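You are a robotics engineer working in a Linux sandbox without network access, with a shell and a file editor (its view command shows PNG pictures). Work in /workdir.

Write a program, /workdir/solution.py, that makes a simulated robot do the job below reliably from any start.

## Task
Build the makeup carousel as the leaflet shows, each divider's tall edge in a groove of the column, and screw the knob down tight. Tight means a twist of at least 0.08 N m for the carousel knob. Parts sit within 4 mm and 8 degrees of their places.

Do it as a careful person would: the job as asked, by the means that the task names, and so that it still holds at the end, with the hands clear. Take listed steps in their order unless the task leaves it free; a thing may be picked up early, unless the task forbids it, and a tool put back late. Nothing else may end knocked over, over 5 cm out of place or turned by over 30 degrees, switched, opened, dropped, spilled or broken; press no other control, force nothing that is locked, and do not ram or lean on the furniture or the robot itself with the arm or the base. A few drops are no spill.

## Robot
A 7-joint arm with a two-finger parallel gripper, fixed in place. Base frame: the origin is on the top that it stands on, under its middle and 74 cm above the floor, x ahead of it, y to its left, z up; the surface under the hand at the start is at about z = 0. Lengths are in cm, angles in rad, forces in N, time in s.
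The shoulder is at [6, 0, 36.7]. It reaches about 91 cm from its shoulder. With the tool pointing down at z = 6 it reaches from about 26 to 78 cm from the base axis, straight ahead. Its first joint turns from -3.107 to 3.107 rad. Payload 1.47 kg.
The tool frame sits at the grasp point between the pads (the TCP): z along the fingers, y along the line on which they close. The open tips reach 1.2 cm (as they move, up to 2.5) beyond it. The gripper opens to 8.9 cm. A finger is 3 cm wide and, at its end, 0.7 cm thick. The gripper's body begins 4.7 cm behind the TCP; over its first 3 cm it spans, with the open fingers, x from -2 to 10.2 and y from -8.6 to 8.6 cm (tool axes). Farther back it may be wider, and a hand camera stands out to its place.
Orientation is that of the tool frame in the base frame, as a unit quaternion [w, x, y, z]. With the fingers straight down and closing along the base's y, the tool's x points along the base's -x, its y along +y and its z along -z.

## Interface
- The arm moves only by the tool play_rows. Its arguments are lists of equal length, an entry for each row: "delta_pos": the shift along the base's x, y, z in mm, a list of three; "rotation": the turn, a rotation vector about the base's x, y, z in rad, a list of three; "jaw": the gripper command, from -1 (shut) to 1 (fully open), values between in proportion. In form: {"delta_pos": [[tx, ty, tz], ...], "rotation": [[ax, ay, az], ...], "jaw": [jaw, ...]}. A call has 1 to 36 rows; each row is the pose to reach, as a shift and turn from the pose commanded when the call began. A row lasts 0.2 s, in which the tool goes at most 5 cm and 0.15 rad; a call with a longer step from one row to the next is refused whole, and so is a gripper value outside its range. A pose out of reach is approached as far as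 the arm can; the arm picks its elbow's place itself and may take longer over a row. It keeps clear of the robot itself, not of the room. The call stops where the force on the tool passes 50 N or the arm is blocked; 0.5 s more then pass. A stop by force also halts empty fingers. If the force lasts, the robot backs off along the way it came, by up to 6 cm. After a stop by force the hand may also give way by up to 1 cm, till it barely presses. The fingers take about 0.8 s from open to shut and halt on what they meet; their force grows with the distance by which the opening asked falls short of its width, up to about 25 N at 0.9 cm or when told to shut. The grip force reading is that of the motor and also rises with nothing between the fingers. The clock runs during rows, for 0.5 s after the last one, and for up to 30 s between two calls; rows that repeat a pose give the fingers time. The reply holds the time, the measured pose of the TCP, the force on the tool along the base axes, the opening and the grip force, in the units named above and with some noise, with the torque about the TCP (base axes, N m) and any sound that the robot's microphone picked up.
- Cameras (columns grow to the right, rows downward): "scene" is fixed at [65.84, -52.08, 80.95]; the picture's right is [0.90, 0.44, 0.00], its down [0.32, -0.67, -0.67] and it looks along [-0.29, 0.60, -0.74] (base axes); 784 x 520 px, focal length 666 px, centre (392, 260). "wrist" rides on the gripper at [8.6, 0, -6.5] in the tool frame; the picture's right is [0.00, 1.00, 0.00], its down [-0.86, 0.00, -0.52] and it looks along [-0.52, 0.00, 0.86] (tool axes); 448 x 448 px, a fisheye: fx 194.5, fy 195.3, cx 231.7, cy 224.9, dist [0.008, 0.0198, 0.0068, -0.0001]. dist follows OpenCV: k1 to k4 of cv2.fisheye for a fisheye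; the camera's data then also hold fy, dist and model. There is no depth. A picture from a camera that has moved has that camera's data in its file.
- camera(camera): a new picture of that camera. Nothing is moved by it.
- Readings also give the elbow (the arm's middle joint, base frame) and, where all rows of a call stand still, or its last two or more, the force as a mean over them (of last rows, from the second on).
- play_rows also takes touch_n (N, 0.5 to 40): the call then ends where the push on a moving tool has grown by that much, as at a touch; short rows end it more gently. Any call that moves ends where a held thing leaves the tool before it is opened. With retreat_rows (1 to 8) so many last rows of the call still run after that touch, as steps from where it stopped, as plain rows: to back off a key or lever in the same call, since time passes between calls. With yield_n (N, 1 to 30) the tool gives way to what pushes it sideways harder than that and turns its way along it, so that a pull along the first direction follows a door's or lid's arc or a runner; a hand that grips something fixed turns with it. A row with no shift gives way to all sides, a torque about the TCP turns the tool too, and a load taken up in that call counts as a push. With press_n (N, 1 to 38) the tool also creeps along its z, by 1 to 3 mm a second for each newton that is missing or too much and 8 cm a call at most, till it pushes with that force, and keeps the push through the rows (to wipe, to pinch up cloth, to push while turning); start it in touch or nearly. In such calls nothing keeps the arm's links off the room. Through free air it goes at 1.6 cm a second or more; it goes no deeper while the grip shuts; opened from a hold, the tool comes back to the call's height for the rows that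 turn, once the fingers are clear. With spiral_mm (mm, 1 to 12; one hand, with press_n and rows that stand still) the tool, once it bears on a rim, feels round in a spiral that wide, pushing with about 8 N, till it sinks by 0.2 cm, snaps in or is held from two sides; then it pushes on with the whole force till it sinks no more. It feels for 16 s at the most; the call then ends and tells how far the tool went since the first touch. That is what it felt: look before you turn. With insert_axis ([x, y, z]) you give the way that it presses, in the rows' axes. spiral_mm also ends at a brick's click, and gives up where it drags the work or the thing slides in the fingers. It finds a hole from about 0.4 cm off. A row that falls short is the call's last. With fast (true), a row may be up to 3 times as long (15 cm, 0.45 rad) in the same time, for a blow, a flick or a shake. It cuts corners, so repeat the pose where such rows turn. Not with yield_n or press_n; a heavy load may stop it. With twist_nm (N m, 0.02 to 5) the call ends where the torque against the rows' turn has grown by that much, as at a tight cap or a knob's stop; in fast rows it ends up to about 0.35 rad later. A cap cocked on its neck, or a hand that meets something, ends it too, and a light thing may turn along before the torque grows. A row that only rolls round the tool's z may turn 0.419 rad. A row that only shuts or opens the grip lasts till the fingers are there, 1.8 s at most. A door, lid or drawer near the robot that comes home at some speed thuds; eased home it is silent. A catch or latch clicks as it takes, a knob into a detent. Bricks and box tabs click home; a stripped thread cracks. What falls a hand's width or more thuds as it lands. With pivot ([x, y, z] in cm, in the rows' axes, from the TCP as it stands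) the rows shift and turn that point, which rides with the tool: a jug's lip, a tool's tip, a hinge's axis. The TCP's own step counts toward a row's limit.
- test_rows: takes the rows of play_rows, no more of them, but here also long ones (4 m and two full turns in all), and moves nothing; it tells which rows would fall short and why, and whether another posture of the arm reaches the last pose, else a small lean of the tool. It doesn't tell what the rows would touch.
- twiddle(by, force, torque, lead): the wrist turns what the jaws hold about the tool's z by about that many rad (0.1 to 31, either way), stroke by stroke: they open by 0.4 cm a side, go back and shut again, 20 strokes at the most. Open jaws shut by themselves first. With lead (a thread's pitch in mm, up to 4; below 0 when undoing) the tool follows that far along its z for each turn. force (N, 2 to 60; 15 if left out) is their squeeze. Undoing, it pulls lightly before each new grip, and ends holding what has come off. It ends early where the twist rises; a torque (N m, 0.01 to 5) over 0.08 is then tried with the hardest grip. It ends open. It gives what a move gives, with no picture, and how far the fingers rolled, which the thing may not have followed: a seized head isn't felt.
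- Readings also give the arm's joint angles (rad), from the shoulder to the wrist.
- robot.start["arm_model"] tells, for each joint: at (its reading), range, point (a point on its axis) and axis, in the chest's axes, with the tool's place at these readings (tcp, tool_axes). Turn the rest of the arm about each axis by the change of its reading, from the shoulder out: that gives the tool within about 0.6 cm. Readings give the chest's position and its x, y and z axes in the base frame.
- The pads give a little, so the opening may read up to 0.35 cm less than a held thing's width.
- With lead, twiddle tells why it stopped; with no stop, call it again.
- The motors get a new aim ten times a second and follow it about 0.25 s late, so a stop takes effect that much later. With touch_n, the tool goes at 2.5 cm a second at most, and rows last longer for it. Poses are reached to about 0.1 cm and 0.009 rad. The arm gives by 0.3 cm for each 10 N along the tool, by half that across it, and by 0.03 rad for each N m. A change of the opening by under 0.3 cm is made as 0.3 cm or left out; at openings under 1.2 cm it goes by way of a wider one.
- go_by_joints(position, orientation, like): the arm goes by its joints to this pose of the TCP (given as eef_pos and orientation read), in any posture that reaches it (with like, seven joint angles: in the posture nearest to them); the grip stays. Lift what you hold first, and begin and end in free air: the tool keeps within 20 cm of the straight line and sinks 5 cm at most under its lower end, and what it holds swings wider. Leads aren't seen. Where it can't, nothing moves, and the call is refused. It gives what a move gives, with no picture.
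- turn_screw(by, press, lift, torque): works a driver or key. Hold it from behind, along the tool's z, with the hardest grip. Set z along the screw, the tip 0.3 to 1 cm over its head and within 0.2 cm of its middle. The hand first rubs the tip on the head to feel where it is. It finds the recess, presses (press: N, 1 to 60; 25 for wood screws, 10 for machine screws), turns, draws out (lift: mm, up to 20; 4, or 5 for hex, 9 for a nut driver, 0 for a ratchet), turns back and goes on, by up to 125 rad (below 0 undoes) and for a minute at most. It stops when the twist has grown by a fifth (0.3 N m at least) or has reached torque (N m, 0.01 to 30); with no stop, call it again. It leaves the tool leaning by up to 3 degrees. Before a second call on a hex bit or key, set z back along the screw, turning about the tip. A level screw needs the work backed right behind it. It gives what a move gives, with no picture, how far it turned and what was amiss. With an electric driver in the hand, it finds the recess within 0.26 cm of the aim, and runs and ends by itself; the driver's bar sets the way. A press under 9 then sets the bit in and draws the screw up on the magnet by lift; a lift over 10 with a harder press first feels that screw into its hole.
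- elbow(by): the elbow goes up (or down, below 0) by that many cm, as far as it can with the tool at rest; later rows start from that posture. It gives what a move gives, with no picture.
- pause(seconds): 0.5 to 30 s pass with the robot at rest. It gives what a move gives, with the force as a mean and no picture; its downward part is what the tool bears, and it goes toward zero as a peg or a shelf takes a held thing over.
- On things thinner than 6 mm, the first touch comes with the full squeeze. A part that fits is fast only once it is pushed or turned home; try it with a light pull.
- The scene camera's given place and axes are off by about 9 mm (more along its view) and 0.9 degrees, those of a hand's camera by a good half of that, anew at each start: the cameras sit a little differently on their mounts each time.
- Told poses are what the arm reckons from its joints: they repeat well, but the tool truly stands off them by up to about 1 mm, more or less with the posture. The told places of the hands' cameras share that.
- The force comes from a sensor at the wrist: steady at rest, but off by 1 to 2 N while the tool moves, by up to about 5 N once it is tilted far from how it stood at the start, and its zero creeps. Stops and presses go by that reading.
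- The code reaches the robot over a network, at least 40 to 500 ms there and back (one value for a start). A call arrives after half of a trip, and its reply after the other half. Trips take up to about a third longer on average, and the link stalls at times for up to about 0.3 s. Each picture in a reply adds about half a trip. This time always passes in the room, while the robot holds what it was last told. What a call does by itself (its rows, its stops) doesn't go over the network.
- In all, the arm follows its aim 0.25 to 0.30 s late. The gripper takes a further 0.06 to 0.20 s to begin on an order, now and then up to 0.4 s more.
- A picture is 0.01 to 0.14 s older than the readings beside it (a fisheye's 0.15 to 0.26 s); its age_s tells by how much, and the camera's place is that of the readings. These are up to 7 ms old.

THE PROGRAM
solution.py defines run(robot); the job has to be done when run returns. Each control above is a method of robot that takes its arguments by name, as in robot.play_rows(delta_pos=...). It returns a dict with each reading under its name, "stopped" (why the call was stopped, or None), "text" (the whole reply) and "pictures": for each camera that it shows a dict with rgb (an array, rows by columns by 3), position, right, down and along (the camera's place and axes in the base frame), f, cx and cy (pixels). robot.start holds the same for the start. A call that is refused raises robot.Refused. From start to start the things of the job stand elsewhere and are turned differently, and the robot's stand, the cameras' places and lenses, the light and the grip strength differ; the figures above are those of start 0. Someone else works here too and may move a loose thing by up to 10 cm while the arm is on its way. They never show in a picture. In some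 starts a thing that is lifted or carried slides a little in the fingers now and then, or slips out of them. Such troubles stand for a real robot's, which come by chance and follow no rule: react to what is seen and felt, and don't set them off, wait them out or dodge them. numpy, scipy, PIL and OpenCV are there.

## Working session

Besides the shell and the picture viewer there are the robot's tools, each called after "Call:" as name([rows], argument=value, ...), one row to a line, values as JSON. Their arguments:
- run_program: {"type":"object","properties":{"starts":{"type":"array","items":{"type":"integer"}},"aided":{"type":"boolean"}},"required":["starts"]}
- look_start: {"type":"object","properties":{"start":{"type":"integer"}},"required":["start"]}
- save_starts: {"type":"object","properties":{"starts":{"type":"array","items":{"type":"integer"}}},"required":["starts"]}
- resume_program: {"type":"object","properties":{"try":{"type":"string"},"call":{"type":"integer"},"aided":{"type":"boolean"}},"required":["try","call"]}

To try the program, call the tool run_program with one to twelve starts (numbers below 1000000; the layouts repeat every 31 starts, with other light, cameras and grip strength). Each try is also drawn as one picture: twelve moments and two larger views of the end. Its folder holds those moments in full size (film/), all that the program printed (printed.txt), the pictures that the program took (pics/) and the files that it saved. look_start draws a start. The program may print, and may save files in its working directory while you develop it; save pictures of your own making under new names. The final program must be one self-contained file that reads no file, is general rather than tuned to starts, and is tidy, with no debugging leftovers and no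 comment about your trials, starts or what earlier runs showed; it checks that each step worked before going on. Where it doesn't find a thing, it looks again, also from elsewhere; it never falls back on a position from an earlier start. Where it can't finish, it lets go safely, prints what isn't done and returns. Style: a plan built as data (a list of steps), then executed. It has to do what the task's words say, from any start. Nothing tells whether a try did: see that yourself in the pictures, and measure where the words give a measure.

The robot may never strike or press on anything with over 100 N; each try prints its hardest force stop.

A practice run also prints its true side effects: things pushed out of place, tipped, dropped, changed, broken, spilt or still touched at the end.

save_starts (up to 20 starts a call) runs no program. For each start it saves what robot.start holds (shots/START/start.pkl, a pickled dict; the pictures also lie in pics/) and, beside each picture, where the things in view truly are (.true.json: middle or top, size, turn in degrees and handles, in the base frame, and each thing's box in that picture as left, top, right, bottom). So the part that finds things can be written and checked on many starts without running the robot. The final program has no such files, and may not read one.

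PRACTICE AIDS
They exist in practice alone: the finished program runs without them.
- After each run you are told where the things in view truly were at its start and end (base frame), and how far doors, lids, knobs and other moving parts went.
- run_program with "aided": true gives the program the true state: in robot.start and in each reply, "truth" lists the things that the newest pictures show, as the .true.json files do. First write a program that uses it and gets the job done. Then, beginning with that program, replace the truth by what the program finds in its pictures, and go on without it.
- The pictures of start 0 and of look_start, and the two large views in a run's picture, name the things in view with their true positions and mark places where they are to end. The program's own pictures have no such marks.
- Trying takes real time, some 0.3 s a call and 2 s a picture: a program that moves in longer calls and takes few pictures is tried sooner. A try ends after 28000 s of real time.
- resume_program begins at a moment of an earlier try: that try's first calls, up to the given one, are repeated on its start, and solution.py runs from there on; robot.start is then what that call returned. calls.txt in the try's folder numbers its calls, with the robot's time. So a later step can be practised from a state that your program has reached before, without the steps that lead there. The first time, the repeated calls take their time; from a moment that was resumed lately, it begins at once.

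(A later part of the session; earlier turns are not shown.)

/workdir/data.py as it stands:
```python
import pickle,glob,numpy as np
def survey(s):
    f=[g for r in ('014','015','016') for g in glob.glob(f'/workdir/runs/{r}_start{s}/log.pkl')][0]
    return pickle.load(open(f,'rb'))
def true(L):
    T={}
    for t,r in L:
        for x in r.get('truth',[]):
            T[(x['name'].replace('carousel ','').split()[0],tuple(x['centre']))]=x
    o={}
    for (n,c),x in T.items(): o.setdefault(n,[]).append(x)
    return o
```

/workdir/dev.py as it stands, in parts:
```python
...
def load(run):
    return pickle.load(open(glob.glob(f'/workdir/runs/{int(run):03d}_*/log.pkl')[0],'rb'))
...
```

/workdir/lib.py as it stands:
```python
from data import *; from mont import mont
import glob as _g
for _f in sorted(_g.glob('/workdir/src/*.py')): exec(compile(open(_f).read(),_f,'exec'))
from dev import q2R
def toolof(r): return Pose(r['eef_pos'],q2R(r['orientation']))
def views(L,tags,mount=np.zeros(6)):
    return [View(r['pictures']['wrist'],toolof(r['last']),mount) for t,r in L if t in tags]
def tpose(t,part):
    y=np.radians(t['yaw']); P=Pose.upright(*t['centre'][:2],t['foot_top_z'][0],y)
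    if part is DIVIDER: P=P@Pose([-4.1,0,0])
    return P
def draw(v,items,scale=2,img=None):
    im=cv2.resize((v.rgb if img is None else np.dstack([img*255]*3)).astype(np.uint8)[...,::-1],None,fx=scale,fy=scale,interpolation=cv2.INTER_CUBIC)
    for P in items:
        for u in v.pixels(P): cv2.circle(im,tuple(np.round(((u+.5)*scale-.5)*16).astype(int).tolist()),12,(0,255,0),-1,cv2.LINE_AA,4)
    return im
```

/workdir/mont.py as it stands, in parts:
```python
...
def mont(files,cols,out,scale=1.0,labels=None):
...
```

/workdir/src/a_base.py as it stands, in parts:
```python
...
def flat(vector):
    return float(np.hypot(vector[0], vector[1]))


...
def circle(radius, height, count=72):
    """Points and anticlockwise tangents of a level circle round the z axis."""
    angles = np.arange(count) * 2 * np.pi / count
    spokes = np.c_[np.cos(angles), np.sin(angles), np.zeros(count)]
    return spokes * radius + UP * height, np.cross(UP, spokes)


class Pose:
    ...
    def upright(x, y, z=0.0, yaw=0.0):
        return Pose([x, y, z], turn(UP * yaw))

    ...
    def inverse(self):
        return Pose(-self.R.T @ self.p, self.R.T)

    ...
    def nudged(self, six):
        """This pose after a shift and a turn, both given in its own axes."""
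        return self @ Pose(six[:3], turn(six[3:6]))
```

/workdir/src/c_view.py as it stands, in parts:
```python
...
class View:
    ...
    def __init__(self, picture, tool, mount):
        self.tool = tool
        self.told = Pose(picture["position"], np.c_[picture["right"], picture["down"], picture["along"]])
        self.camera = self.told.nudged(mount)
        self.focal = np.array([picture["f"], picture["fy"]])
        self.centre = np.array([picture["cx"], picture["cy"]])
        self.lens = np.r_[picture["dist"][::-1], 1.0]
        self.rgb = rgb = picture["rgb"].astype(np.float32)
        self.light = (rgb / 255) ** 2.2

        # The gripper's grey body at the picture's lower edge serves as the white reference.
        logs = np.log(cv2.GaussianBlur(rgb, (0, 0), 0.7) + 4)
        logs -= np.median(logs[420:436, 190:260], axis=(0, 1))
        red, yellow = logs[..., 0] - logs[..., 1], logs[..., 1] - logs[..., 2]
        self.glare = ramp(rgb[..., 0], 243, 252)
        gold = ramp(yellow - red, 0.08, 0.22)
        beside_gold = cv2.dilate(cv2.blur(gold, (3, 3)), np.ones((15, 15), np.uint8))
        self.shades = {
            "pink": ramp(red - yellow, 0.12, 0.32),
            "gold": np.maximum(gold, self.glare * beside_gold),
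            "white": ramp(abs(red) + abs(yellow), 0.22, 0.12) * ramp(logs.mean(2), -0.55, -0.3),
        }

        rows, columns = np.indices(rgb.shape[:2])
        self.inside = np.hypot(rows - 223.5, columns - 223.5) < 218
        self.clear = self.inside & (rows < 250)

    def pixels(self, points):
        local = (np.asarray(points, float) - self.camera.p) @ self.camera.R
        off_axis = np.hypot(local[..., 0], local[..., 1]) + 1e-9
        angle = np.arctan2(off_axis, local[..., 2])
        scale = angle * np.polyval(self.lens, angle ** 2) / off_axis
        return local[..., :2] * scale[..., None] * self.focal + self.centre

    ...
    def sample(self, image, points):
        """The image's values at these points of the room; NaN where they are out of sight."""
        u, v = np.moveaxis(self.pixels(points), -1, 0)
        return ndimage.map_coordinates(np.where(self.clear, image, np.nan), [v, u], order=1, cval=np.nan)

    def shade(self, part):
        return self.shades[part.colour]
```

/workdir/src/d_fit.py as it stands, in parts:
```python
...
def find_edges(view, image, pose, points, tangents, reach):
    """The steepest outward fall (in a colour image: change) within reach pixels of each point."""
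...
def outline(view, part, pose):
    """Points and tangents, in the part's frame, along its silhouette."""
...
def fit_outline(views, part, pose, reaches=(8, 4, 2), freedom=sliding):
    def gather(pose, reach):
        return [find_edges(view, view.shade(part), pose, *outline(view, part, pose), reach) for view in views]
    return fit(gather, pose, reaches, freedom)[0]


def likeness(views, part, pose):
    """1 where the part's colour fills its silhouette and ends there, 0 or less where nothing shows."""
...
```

View /workdir/tmp/m.png

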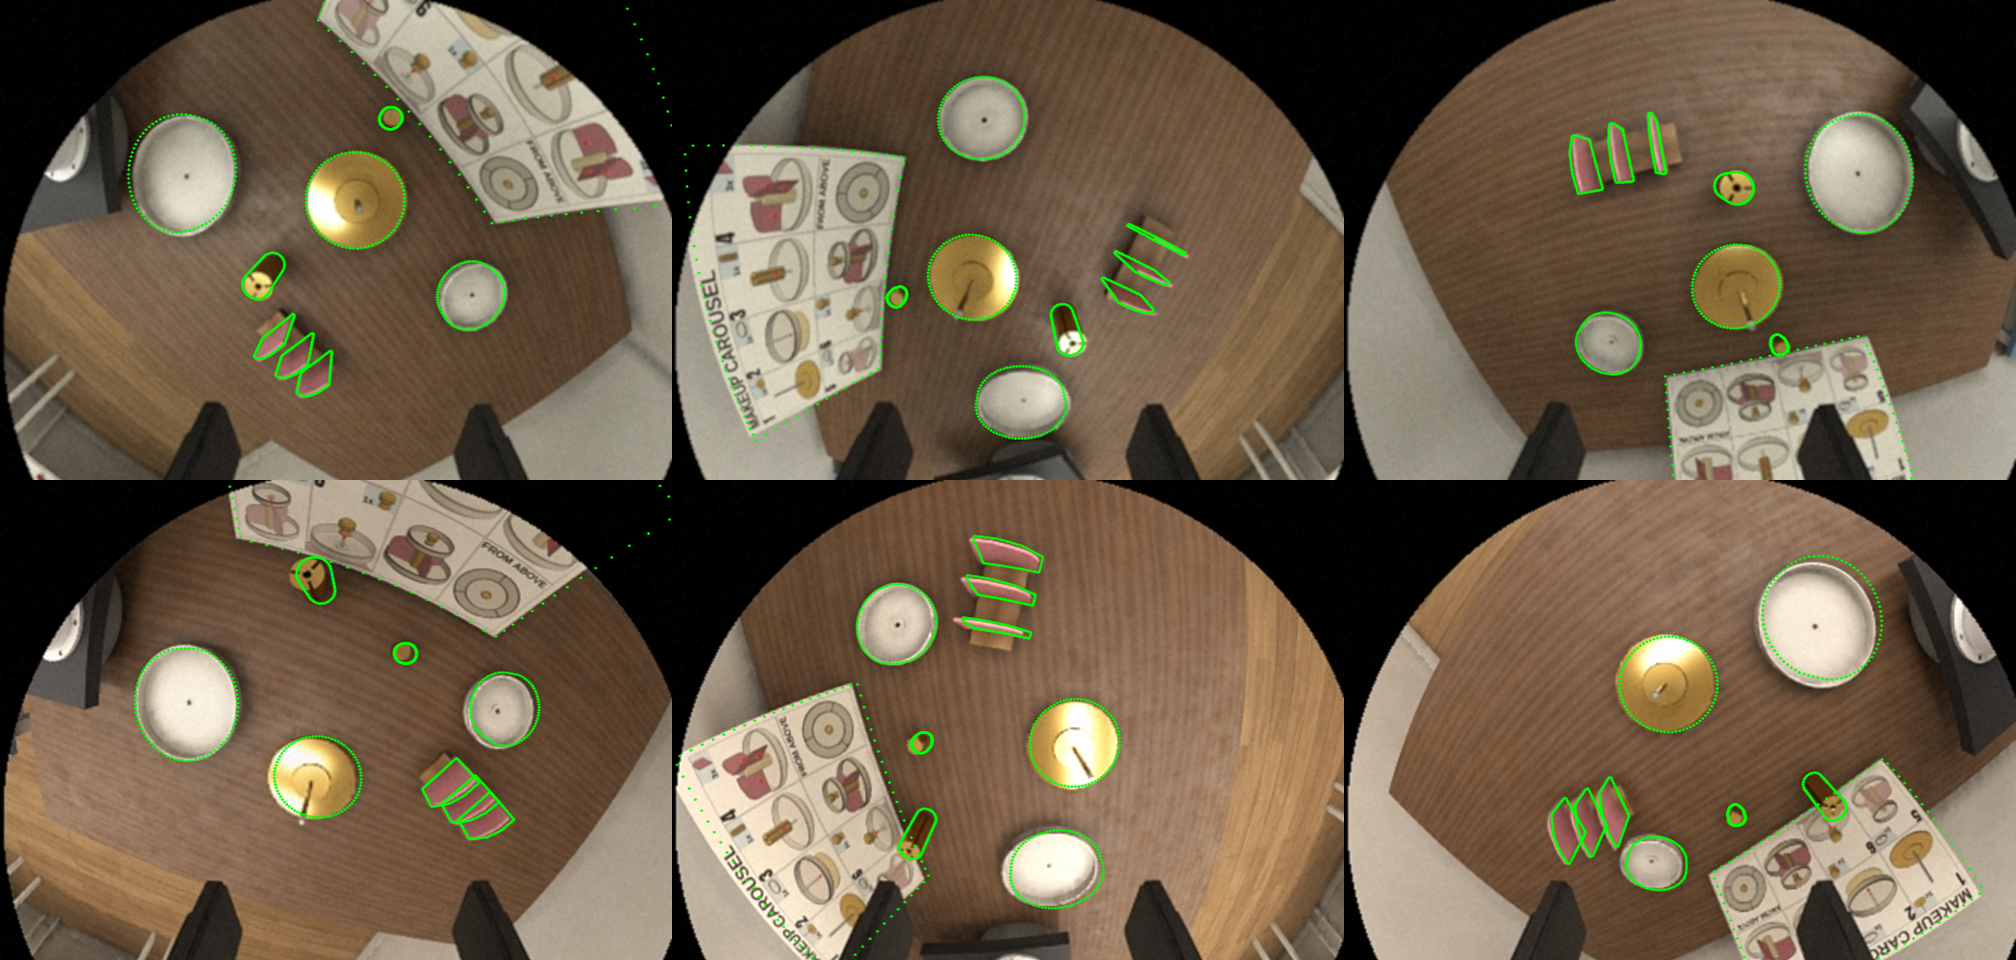

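```bash
cd /workdir && python - <<'E'
s=open('/workdir/src/c_view.py').read()
s=s.replace('''        self.told = Pose(picture["position"], np.c_[picture["right"], picture["down"], picture["along"]])
        self.camera = self.told.nudged(mount)
''','''        self.told = Pose(picture["position"], np.c_[picture["right"], picture["down"], picture["along"]])
        self.camera = self.told.nudged(mount)
''')
open('/workdir/src/c_view.py','w').write(s)
E
cat >> src/d_fit.py <<'E'

def rim_edges(view, part, pose, reach):
    """Edges of a round part's top rim, where that stands out against what lies below."""
    points, tangents = circle(part.radius, part.height, 90)
    facing = ((pose.inverse()(view.camera.p) - points) * np.cross(tangents, UP)).sum(1)
    usable = facing < (0 if part.colour == "white" else 8)
    usable &= ~(view.sample(view.glare, pose(points * [0.95, 0.95, 1])) > 0.5) | (part.colour == "white")
    channel = view.light[..., 2 if part.colour == "white" else 1]
    return find_edges(view, np.ascontiguousarray(channel), pose, points[usable], tangents[usable], reach)


def calibrate(views, poses, mount):
    """The camera mount with which the round parts stand at the same places in all views."""
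    parts = list(poses)
    x = np.r_[mount, np.ravel([[*poses[part].p[:2], 0] for part in parts])]

    def unpack(x):
        for view in views:
            view.camera = view.told.nudged(x[:6])
        return [(part, Pose([px, py, 0]), blur) for part, (px, py, blur) in zip(parts, x[6:].reshape(-1, 3))]

    for reach in (14, 8, 4, 2, 1.5):
        found = [[find_edges(view, view.shade(part), pose, *outline(view, part, pose), reach) if reach > 3
                  else rim_edges(view, part, pose, reach) for view in views] for part, pose, _ in unpack(x)]

        def misfit(x):
            return np.concatenate([edges.misfit(pose) + blur for (_, pose, blur), seen in zip(unpack(x), found)
                                   for edges in seen] + [x[8::3]])

        result = least_squares(misfit, x, loss="cauchy", f_scale=0.15 * reach, x_scale="jac", max_nfev=20)
        x = result.x
    unpack(x)
    return x[:6], np.mean(abs(result.fun) < 0.5), x, len(result.fun)

E
cat > src/e_search.py <<'E'

# ---------------------------------------------------------------- searching the table

GRID_STEP = 0.4


def table_map(views, part, centre, span, height):
    """A grid over the table, and per view how much each of its points has the part's colour."""
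    ticks = np.arange(-span, span, GRID_STEP)
    grid = np.stack(np.meshgrid(ticks + centre[0], ticks + centre[1], [height]), -1)[:, :, 0]
    return grid, np.ma.masked_invalid([view.sample(view.shade(part), grid) for view in views])


def blobs(views, part, centre, span, height):
    """Middle, long direction and area of each patch in which most views see the part's colour."""
    grid, seen = table_map(views, part, centre, span, height)
    agreed = (seen.mean(0).filled(0) > 0.75) & (seen.count(0) >= min(2, len(views)))
    labels, count = ndimage.label(agreed, np.ones((3, 3)))
    for label in range(1, count + 1):
        points = grid[labels == label][:, :2]
        if len(points) >= 5:
            long_way = np.linalg.eigh(np.cov(points.T))[1][:, 1]
            yield points.mean(0), np.arctan2(long_way[1], long_way[0]), len(points) * GRID_STEP ** 2


def find_disc(views, part, centre, span, base=0.0):
    """The place where a disc of the part's size and colour stands out best."""
    grid, seen = table_map(views, part, centre, span, base + part.height / 2)
    distance = GRID_STEP * np.hypot(*np.mgrid[-32:33, -32:33])
    body = (distance > 0.55 * part.radius) & (distance < 0.9 * part.radius)
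    border = (distance > part.radius + 1) & (distance < part.radius + 2.5)
    colour = seen.mean(0)
    score = (cv2.filter2D(colour.filled(0), -1, body / body.sum(), borderType=cv2.BORDER_CONSTANT)
             - cv2.filter2D(colour.filled(0.5), -1, border / border.sum()))
    x, y, _ = grid[np.unravel_index(score.argmax(), score.shape)]
    return fit_outline(views, part, Pose([x, y, base]))


def find_leaflet(views, centre, span):
    """Finds the leaflet by its lower edge: white behind it, bare table before it and beside it."""
    grid, seen = table_map(views, LEAFLET, centre, span, 1.0)
    white = (seen.mean(0) - 0.5).filled(0).astype(np.float32)
    y, x = GRID_STEP * np.mgrid[-72:73, -72:73]
    best = (-np.inf, None)
    for yaw in np.arange(0, 2 * np.pi, 0.05):
        behind, beside = x * np.cos(yaw) + y * np.sin(yaw), abs(y * np.cos(yaw) - x * np.sin(yaw))
        face = (beside < 20.5) & (behind > 0.5) & (behind < 4)
        front = (beside < 21) & (behind < -0.5) & (behind > -3)
        ends = (beside > 22) & (beside < 27) & (behind > 0) & (behind < 3)
        kernel = face / face.sum() - 0.6 * front / front.sum() - 0.4 * ends / ends.sum()
        score = cv2.filter2D(white, -1, kernel.astype(np.float32), borderType=cv2.BORDER_CONSTANT)
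        if score.max() > best[0]:
            best = (score.max(), Pose.upright(*grid[np.unravel_index(score.argmax(), score.shape)][:2], 0, yaw))
    return best

E
cat > t7.py <<'E'
from lib import *
import time,sys
names=dict(foot=FOOT,large=LARGE_DISH,small=SMALL_DISH)
M={}
for s in range(31):
    L=survey(s); T=true(L); V=views(L,('survey',)); A=np.mean([v.tool.p for v in V],0); t0=time.time()
    sc,P=find_leaflet(V,A,60); t=T['leaflet'][0]; y=np.radians(t['yaw']+90); Q=Pose.upright(*t['centre'][:2],0,y)@Pose([-9.65,0,0]); e=Q.inverse()@P
    o=f'{s} leaf {sc:.2f} {np.round(e.p[:2],1)} {np.degrees(e.yaw):.0f} '; t1=time.time()
    poses={}
    for n,p in names.items():
        poses[p]=find_disc(V,p,A,55); o+=f' {likeness(V,p,poses[p]):.2f}/{flat(poses[p].p-T[n][0]["centre"]):.1f}'
    t2=time.time()
    m0,sh0,x,n=calibrate(V,poses,np.zeros(6)); poses={p:Pose([*x[6+3*i:8+3*i],0]) for i,p in enumerate(poses)}
    W=views(L,('survey','cal'))
    m,sh,x,n=calibrate(W,poses,m0); M[s]=m
    o+=f' | {sh0:.2f} {sh:.2f} {n} d{np.round((m0-m)[:3],2)} err'+str([np.round((x[6+3*i:8+3*i]-T[n][0]['centre'][:2])*10,1).tolist() for i,n in enumerate(names)])+str(np.round(x[8::3],2))
    print(o,np.round(np.diff([t0,t1,t2,time.time()]),1))
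pickle.dump(M,open('tmp/mounts.pkl','wb')); print(np.round(np.std(list(M.values()),0),4),np.round(np.abs(list(M.values())).max(0),4))
E
python t7.py
```

```text
0 leaf 0.74 [-0.8 -0.6] -1  0.63/1.3 0.56/1.7 0.75/1.8 | 0.96 0.91 977 d[-0.4  -0.14  1.89] err[[-0.3, -0.8], [0.2, -0.9], [-1.9, 0.8]][-0.17  0.04  0.09] [0.5 0.1 0.9]
1 leaf 0.79 [-0.6 -0.5] 2  0.61/0.2 0.67/1.0 0.76/1.1 | 0.28 0.93 1127 d[-1.92 -1.8   6.38] err[[0.6, -1.1], [0.4, -2.1], [-0.7, -0.9]][-0.11  0.08  0.14] [0.5 0.2 1. ]
2 leaf 0.87 [-0.4  0. ] 1  0.67/0.8 0.82/0.6 0.70/0.7 | 0.78 0.93 1280 d[ 0.95 -1.84  3.67] err[[-0.4, -0.6], [-0.2, -1.1], [-1.3, -0.9]][-0.05  0.18  0.23] [0.5 0.2 1. ]
3 leaf 0.96 [-0.5  0.5] 1  0.88/0.1 0.88/0.8 0.92/0.2 | 0.46 0.85 1117 d[ 0.33 -1.55  5.95] err[[0.4, 0.9], [0.6, 0.2], [-1.7, 0.1]][-0.14  0.19  0.17] [0.5 0.2 1. ]
4 leaf 0.85 [-0.2 -0.4] -1  0.71/0.7 0.69/1.2 0.84/1.5 | 0.19 0.89 1134 d[-0.16 -0.76  6.06] err[[-0.0, -0.4], [0.9, 0.0], [-0.6, -0.1]][0.04 0.14 0.09] [0.5 0.2 0.9]
5 leaf 0.95 [-1. -0.] -1  0.97/0.1 0.90/0.3 0.94/0.1 | 1.00 0.92 1144 d[-0.63 -0.03  0.35] err[[0.9, -0.5], [1.1, -1.4], [0.4, -0.6]][-0.06  0.06  0.12] [0.5 0.2 0.9]
6 leaf 0.88 [-0.6 -0.6] -1  0.87/0.2 0.84/0.4 0.87/1.3 | 0.37 0.91 974 d[ 0.79 -0.57  2.96] err[[0.1, -0.3], [0.8, -0.2], [0.1, -0.7]][-0.15  0.06 -0.09] [0.5 0.2 0.9]
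7 leaf 0.93 [-0.9 -0.4] 1  0.83/0.5 0.76/0.5 0.80/0.4 | 0.99 0.91 1017 d[1.33 0.34 0.18] err[[0.6, 0.0], [-0.3, 0.8], [-0.4, 2.4]][-0.04  0.24  0.21] [0.5 0.1 0.8]
8 leaf 0.94 [-0.3  0.3] -1  0.60/0.4 0.78/0.2 0.73/0.5 | 0.30 0.87 1088 d[ 0.15 -1.22  8.01] err[[0.7, 0.6], [0.5, -0.9], [-1.0, -0.3]][0.06 0.2  0.35] [0.5 0.2 0.8]
9 leaf 0.92 [-0.7  0.3] 1  0.88/0.1 0.91/0.3 0.91/0.3 | 0.31 0.87 1254 d[-0.13 -1.5   6.31] err[[-0.2, -0.5], [0.9, -0.7], [-1.1, 0.5]][-0.17  0.02  0.22] [0.5 0.1 0.8]
10 leaf 0.96 [-0.3  0.3] -0  0.85/0.5 0.92/0.2 0.95/0.6 | 0.93 0.88 1061 d[1.92 0.15 0.04] err[[-0.2, -0.2], [-1.3, -0.6], [-2.1, 0.4]][0.   0.34 0.4 ] [0.5 0.1 0.9]
11 leaf 0.95 [ 0.1 -0.1] -0  0.77/0.2 0.80/0.4 0.79/0.6 | 0.99 0.85 1171 d[-0.55  0.1   0.85] err[[-0.1, -1.0], [0.7, -1.7], [-0.5, -2.0]][-0.05  0.41  0.33] [0.5 0.2 1. ]
12 leaf 0.85 [-0.3  0.4] -0  0.73/0.2 0.84/1.4 0.82/1.1 | 0.16 0.85 1150 d[-0.18 -0.69  6.97] err[[-1.2, 0.1], [-2.7, -1.6], [-1.7, 1.5]][-0.09  0.17 -0.05] [0.5 0.2 1. ]
13 leaf 0.89 [-0.  0.] 1  0.72/0.8 0.75/0.9 0.75/0.8 | 0.84 0.91 933 d[-0.34 -0.66  2.13] err[[0.3, -0.1], [-0.8, 0.1], [0.2, 3.3]][-0.17  0.03  0.21] [0.5 0.2 0.8]
14 leaf 0.94 [-1.   0.6] -0  0.91/0.1 0.80/0.3 0.93/0.5 | 0.31 0.90 920 d[ 0.71 -1.3   6.41] err[[0.0, -0.1], [0.1, 0.4], [-1.7, -0.2]][-0.16 -0.06  0.05] [0.5 0.2 0.9]
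15 leaf 0.97 [-0.2  0.4] -0  0.91/0.1 0.89/0.5 0.95/0.2 | 0.53 0.89 1135 d[ 0.14 -1.49  5.11] err[[0.3, -0.2], [0.6, -0.1], [-1.5, 1.3]][0.01 0.18 0.24] [0.5 0.2 0.9]
16 leaf 0.89 [-0.9  0.3] 1  0.81/0.3 0.63/0.7 0.79/0.6 | 0.47 0.85 1061 d[ 0.37 -1.35  6.62] err[[0.3, -1.4], [2.4, -2.1], [-1.6, -2.4]][-0.26 -0.01  0.13] [0.5 0.2 0.9]
17 leaf 0.90 [-0.6  0.1] 1  0.76/0.4 0.75/0.3 0.85/0.4 | 0.24 0.86 1196 d[ 0.41 -1.27  6.39] err[[0.4, 0.0], [0.1, -0.6], [-1.4, -0.4]][-0.1   0.22  0.31] [0.5 0.2 1. ]
18 leaf 0.94 [-0.4 -0.6] 2  0.89/0.2 0.85/0.5 0.93/0.5 | 0.96 0.88 1045 d[-0.55  0.2   0.55] err[[0.9, 0.8], [0.9, 1.3], [-0.1, 1.7]][-0.09  0.23  0.16] [0.5 0.2 1. ]
19 leaf 0.93 [-0.2 -0. ] -0  0.77/0.1 0.79/0.7 0.81/0.5 | 0.76 0.91 1096 d[ 0.37 -0.37  2.46] err[[0.3, -0.1], [0.5, -0.3], [-0.2, 0.7]][-0.08  0.25  0.22] [0.4 0.2 0.8]
20 leaf 0.88 [-0.4  0.3] 1  0.69/1.1 0.75/0.7 0.72/0.2 | 0.32 0.91 983 d[ 0.08 -2.44  6.61] err[[-0.9, 0.3], [-0.3, -1.0], [-1.6, 0.3]][-0.09  0.16  0.18] [0.4 0.1 0.8]
21 leaf 0.80 [-0.3 -0.4] 2  0.82/0.2 0.74/1.4 0.82/0.7 | 0.98 0.89 835 d[-0.24  0.32  0.25] err[[0.1, -0.5], [0.6, -0.5], [-1.6, -2.4]][-0.26  0.1   0.15] [0.4 0.1 1. ]
22 leaf 0.89 [-0.6  0.4] -1  0.70/0.8 0.78/0.9 0.79/0.8 | 0.88 0.88 1178 d[ 0.32 -0.88  2.81] err[[-0.3, -0.5], [-0.5, -0.1], [-1.3, -1.0]][0.03 0.31 0.17] [0.5 0.1 0.8]
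23 leaf 0.94 [-1.1  0.2] 1  0.78/0.8 0.79/0.9 0.76/0.3 | 0.96 0.92 1304 d[-0.53  0.18  0.34] err[[0.6, -0.2], [-1.0, -0.4], [-0.4, -0.5]][0.04 0.35 0.42] [0.5 0.2 0.8]
24 leaf 0.89 [-0.8  0.2] 1  0.91/0.3 0.84/0.4 0.93/0.3 | 0.68 0.92 1114 d[ 0.64 -0.58  6.16] err[[-0.4, -0.6], [0.4, -1.3], [-1.6, 0.4]][-0.18  0.19  0.11] [0.5 0.1 0.9]
25 leaf 0.86 [-0.3 -0.4] 3  0.76/0.4 0.77/0.7 0.87/0.5 | 0.93 0.92 1152 d[1.84 0.05 0.72] err[[0.2, -0.7], [0.7, -0.6], [-0.9, -1.8]][-0.14  0.29  0.17] [0.5 0.2 1. ]
26 leaf 0.92 [-1.   0.9] -1  0.95/0.3 0.92/0.5 0.95/0.4 | 0.98 0.85 1167 d[-0.65 -0.65  0.63] err[[-2.2, 1.4], [-3.5, 0.9], [-4.0, 2.8]][-0.03  0.48 -0.04] [0.5 0.2 1.1]
27 leaf 0.93 [-1.   0.1] 1  0.84/0.1 0.75/0.4 0.84/0.7 | 0.32 0.92 1089 d[ 0.68 -1.97  7.58] err[[0.3, -0.7], [-0.6, -0.4], [-1.3, -0.2]][0.07 0.22 0.2 ] [0.5 0.2 0.9]
28 leaf 0.97 [-0.6  0.5] 0  0.86/0.4 0.88/0.4 0.88/0.2 | 0.53 0.89 1000 d[ 1.1  -1.79  5.85] err[[0.5, -0.5], [-0.2, -0.9], [-0.6, 1.1]][-0.07  0.18  0.11] [0.5 0.2 1. ]
29 leaf 0.87 [-0.7 -0.1] 1  0.89/0.0 0.79/0.5 0.89/0.5 | 0.47 0.90 937 d[0.45 0.39 4.44] err[[-0.4, 0.5], [0.6, -0.6], [-1.2, 0.1]][-0.11  0.12  0.16] [0.5 0.2 0.9]
30 leaf 0.89 [-0.6  0. ] 1  0.80/0.2 0.63/1.9 0.74/0.8 | 0.26 0.92 947 d[ 1.07 -1.64  5.1 ] err[[0.0, -0.5], [-0.3, 0.3], [-1.2, -0.6]][-0.14 -0.02  0.26] [0.5 0.2 1. ]
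[0.2751 0.344  0.5608 0.0055 0.0063 0.0044] [0.6673 0.8642 1.4218 0.0122 0.0167 0.0094]
```

```bash
cd /workdir && cat > t8.py <<'E'
from lib import *
M=pickle.load(open('tmp/mounts.pkl','rb')); ims=[]; E=[]
for s in range(31):
    L=survey(s); v=views(L,('shut',),M[s])[0]
    y,z=np.meshgrid(np.arange(-1.5,1.5,.02),np.arange(3.2,.2,-.02)); P=np.stack([y*0+1.5,y,z],-1)
    uv=v.pixels(v.tool(P)).astype(np.float32); im=cv2.remap(v.rgb,uv,None,cv2.INTER_CUBIC)
    g=cv2.remap(v.light[...,0].copy(),uv,None,cv2.INTER_CUBIC)
    pr=np.gradient(ndimage.gaussian_filter1d(g[55:85].mean(0),2)); l=pr[:70].argmin(); r=80+pr[80:].argmax()
    pz=np.gradient(ndimage.gaussian_filter1d(g[:,np.r_[55:68,82:95]].mean(1),2))[5:70].argmin()+5
    E.append([-1.5+.01*(l+r),.02*(r-l),3.2-.02*pz])
    im=np.clip(im*1.8,0,255).astype(np.uint8)[...,::-1].copy(); im[:,75]=(0,255,0); im[35]=(0,255,0); ims.append(im)
E=np.array(E); print(np.round(E.T,2)); print(E.mean(0),E.std(0))
mont(ims[:24],8,'tmp/m.png',1.3,list(range(24)))
E
python t8.py
```

```text
[[-0.02  0.06 -0.01 -0.09  0.    0.03  0.02  0.07 -0.18 -0.01  0.06  0.04
   0.08  0.02 -0.02 -0.02  0.03 -0.01 -0.04 -0.01  0.05  0.31  0.21 -0.01
   0.07  0.03  0.    0.06  0.02  0.   -0.03]
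 [ 1.24  1.24  1.26  1.38  1.24  1.22  1.24  1.26  1.72  1.26  1.28  1.24
   1.24  1.28  1.24  1.28  1.26  1.26  1.24  1.26  1.26  1.9   1.66  1.26
   1.26  1.26  1.24  1.24  1.28  1.28  1.26]
 [ 2.44  2.48  2.42  2.36  2.42  2.42  2.5   2.4   2.36  2.46  2.28  2.4
   2.26  2.48  2.5   2.38  2.52  2.38  2.4   2.46  2.42  2.58  2.26  2.36
   2.46  2.36  2.1   2.4   2.44  2.34  2.48]]
[0.02290323 1.30774194 2.40387097] [0.08104931 0.15372178 0.09079141]
```

View /workdir/tmp/m.png

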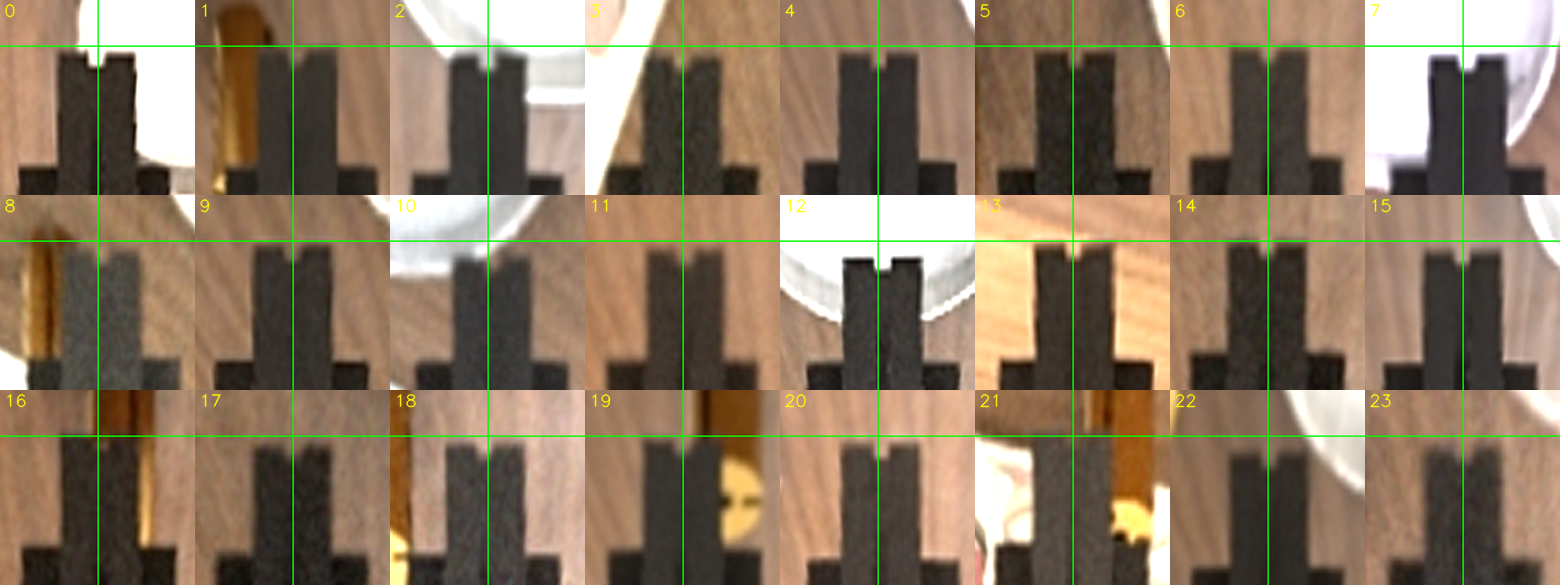

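```bash
cd /workdir && cat > t9.py <<'E'
from lib import *
import dev
M=pickle.load(open('tmp/mounts.pkl','rb')); ims=[]
def crop(v,c,h=1.2,res=.0125,img=None):
    a=np.arange(-h,h,res); x,y=np.meshgrid(a,-a); P=np.stack([x,y,0*x],-1)+c
    return cv2.remap(v.rgb if img is None else np.dstack([img*255]*3),v.pixels(P).astype(np.float32),None,cv2.INTER_CUBIC).clip(0,255).astype(np.uint8)[...,::-1].copy()
for s in (1,7,8,12,17,21,25,26):
    L=survey(s); c=np.r_[true(L)['foot'][0]['centre'][:2],14.3]
    V=views(L,('cal',),M[s])
    for v in V[:4]: ims.append(crop(v,c))
mont(ims,8,'tmp/m.png',1)
E
python t9.py
```

```text
(no output)
```

View /workdir/tmp/m.png

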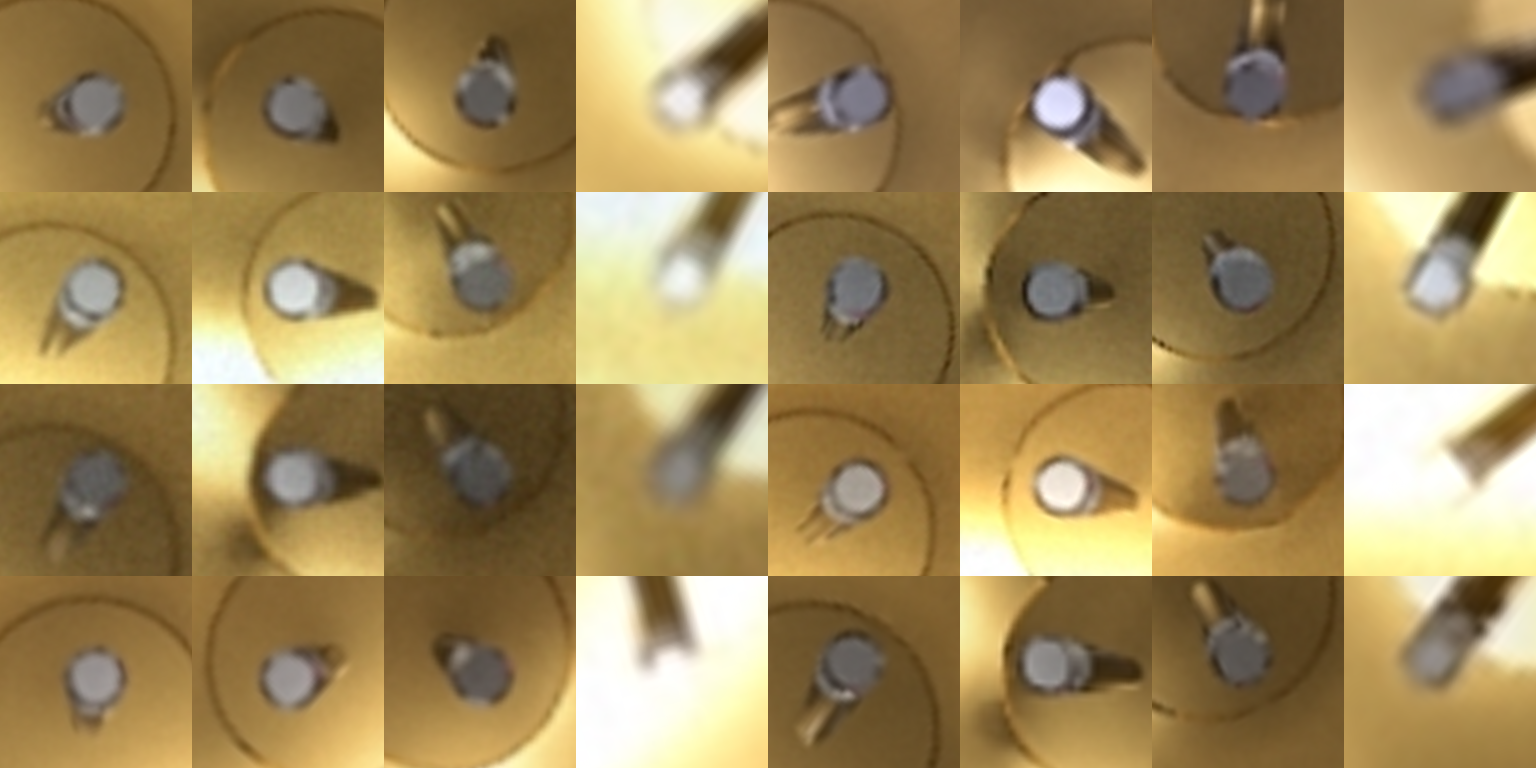

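```bash
cd /workdir && cat > t10.py <<'E'
from lib import *
import sys
M=pickle.load(open('tmp/mounts.pkl','rb'))
def finger(L,m):
    v=views(L,('shut',),m)[0]
    y,z=np.meshgrid(np.arange(-1.5,1.5,.01),np.arange(3.2,.2,-.01)); P=np.stack([y*0+1.5,y,z],-1)
    g=cv2.remap(v.rgb[...,0].copy(),v.pixels(v.tool(P)).astype(np.float32),None,cv2.INTER_CUBIC)
    pr=np.gradient(ndimage.gaussian_filter1d(g[110:170].mean(0),3)); l=70+pr[70:110].argmin(); r=190+pr[190:230].argmax()
    pz=np.gradient(ndimage.gaussian_filter1d(g[:,np.r_[105:130,170:195]].mean(1),3))[40:120].argmin()+40
    return [-1.5+.005*(l+r),3.2-.01*pz]
def tip_edges(v,pose,reach):
    P,Tn=circle(.3,14.3,24)
    return find_edges(v,np.ascontiguousarray(v.light[...,2]),pose,P,Tn,reach)
def cal(W,items,m,prior,tipviews,wt=1):
    x=np.r_[m,np.ravel([[*p.p[:2],0] for _,p in items])]
    def unpack(x):
        for v in W: v.camera=v.told.nudged(x[:6])
        return [(it[0],Pose([a,b,0]),c) for it,(a,b,c) in zip(items,x[6:].reshape(-1,3))]
    for reach in (3,2,1.5):
        F=[[tip_edges(v,pose,reach) for v in tipviews] if part is None else [rim_edges(v,part,pose,reach) for v in W] for part,pose,_ in unpack(x)]
        def mis(x): return np.concatenate([(e.misfit(pose)+b) for (p,pose,b),seen in zip(unpack(x),F) for e in seen]+[x[8::3],(x[:6]-m)*prior])
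        r=least_squares(mis,x,loss='cauchy',f_scale=.15*reach,x_scale='jac',max_nfev=20); x=r.x
    return x,np.mean(abs(r.fun)<.5)
R={k:[] for k in 'abcd'}
for s in range(31):
    L=survey(s); T=true(L); c=lambda n:Pose([*T[n][0]['centre'][:2],0])
    R['a'].append(finger(L,M[s]))
    W=views(L,('survey','cal'),M[s]); C=W[3:]
    x,_=cal(W,[(FOOT,c('foot')),(None,c('foot')),(LARGE_DISH,c('large')),(SMALL_DISH,c('small'))],M[s],0,C[:3]); R['b'].append(finger(L,x[:6])+list(x[9:11]-x[6:8]))
    x,_=cal(C,[(FOOT,c('foot')),(None,c('foot'))],M[s],np.array([1,1,1,50,50,50]),C[:3]); R['c'].append(finger(L,x[:6])+list(x[9:11]-x[6:8]))
    x,_=cal(C,[(FOOT,c('foot')),(None,c('foot')),(LARGE_DISH,c('large')),(SMALL_DISH,c('small'))],M[s],0,C[:3]); R['d'].append(finger(L,x[:6])+list(x[9:11]-x[6:8]))
for k,a in R.items(): a=np.array(a); print(k,np.round(a.mean(0),3),np.round(a.std(0),3),np.round(abs(a-a.mean(0)).max(0),3))
E
python t10.py
```

```text
a [0.012 2.375] [0.036 0.09 ] [0.082 0.305]
b [-0.     2.315 -0.006  0.006] [0.027 0.08  0.035 0.034] [0.09  0.265 0.114 0.112]
c [-0.008  2.456 -0.009  0.007] [0.035 0.058 0.027 0.029] [0.097 0.176 0.1   0.08 ]
d [-2.000e-03  2.354e+00 -7.000e-03  6.000e-03] [0.036 0.073 0.03  0.029] [0.087 0.184 0.106 0.085]
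```

```bash
cd /workdir && cat > t11.py <<'E'
from lib import *
M=pickle.load(open('tmp/mounts.pkl','rb')); acc=[]; kn=[]
x,z=np.meshgrid(np.arange(-1,9.5,.02),np.arange(11,-1,-.02)); G=np.stack([x,0*x,z],-1)
for s in range(31):
    L=survey(s); T=true(L); V=views(L,('survey','cal'),M[s])
    for t in T['divider']:
        P=tpose(t,DIVIDER)
        for v in V:
            c=P.inverse()(v.camera.p)
            if abs(c[1])>14 and np.linalg.norm(c)<42 and all(np.sign(c[1])*P.inverse()(o['centre'])[1]>-1 for o in T['divider']):
                side=np.sign(c[1]); acc.append(v.sample(v.shades['pink'],P(G+[0,-side*.2,0])))
print(len(acc)); A=np.nanmean(acc,0)
for xx in np.arange(.2,8.3,.5):
    j=int((xx+1)/.02); print(round(xx,1),round(11-.02*np.argmax(A[:,j]>.5),2),end=' | ')
im=np.dstack([np.nan_to_num(A)*255]*3).astype(np.uint8)
for c in DIVIDER.corners: cv2.circle(im,(int((c[0]+1)/.02),int((11-c[2])/.02)),3,(0,0,255),-1)
cv2.imwrite('tmp/m.png',im)
E
python t11.py 2>&1 | grep -v Warn
```

```text
79
0.2 9.48 | 0.7 9.54 | 1.2 9.58 | 1.7 9.58 | 2.2 9.6 | 2.7 9.52 | 3.2 9.4 | 3.7 9.24 | 4.2 9.06 | 4.7 8.9 | 5.2 8.72 | 5.7 8.56 | 6.2 8.36 | 6.7 8.06 | 7.2 7.68 | 7.7 7.12 | 8.2 6.2 | 
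```

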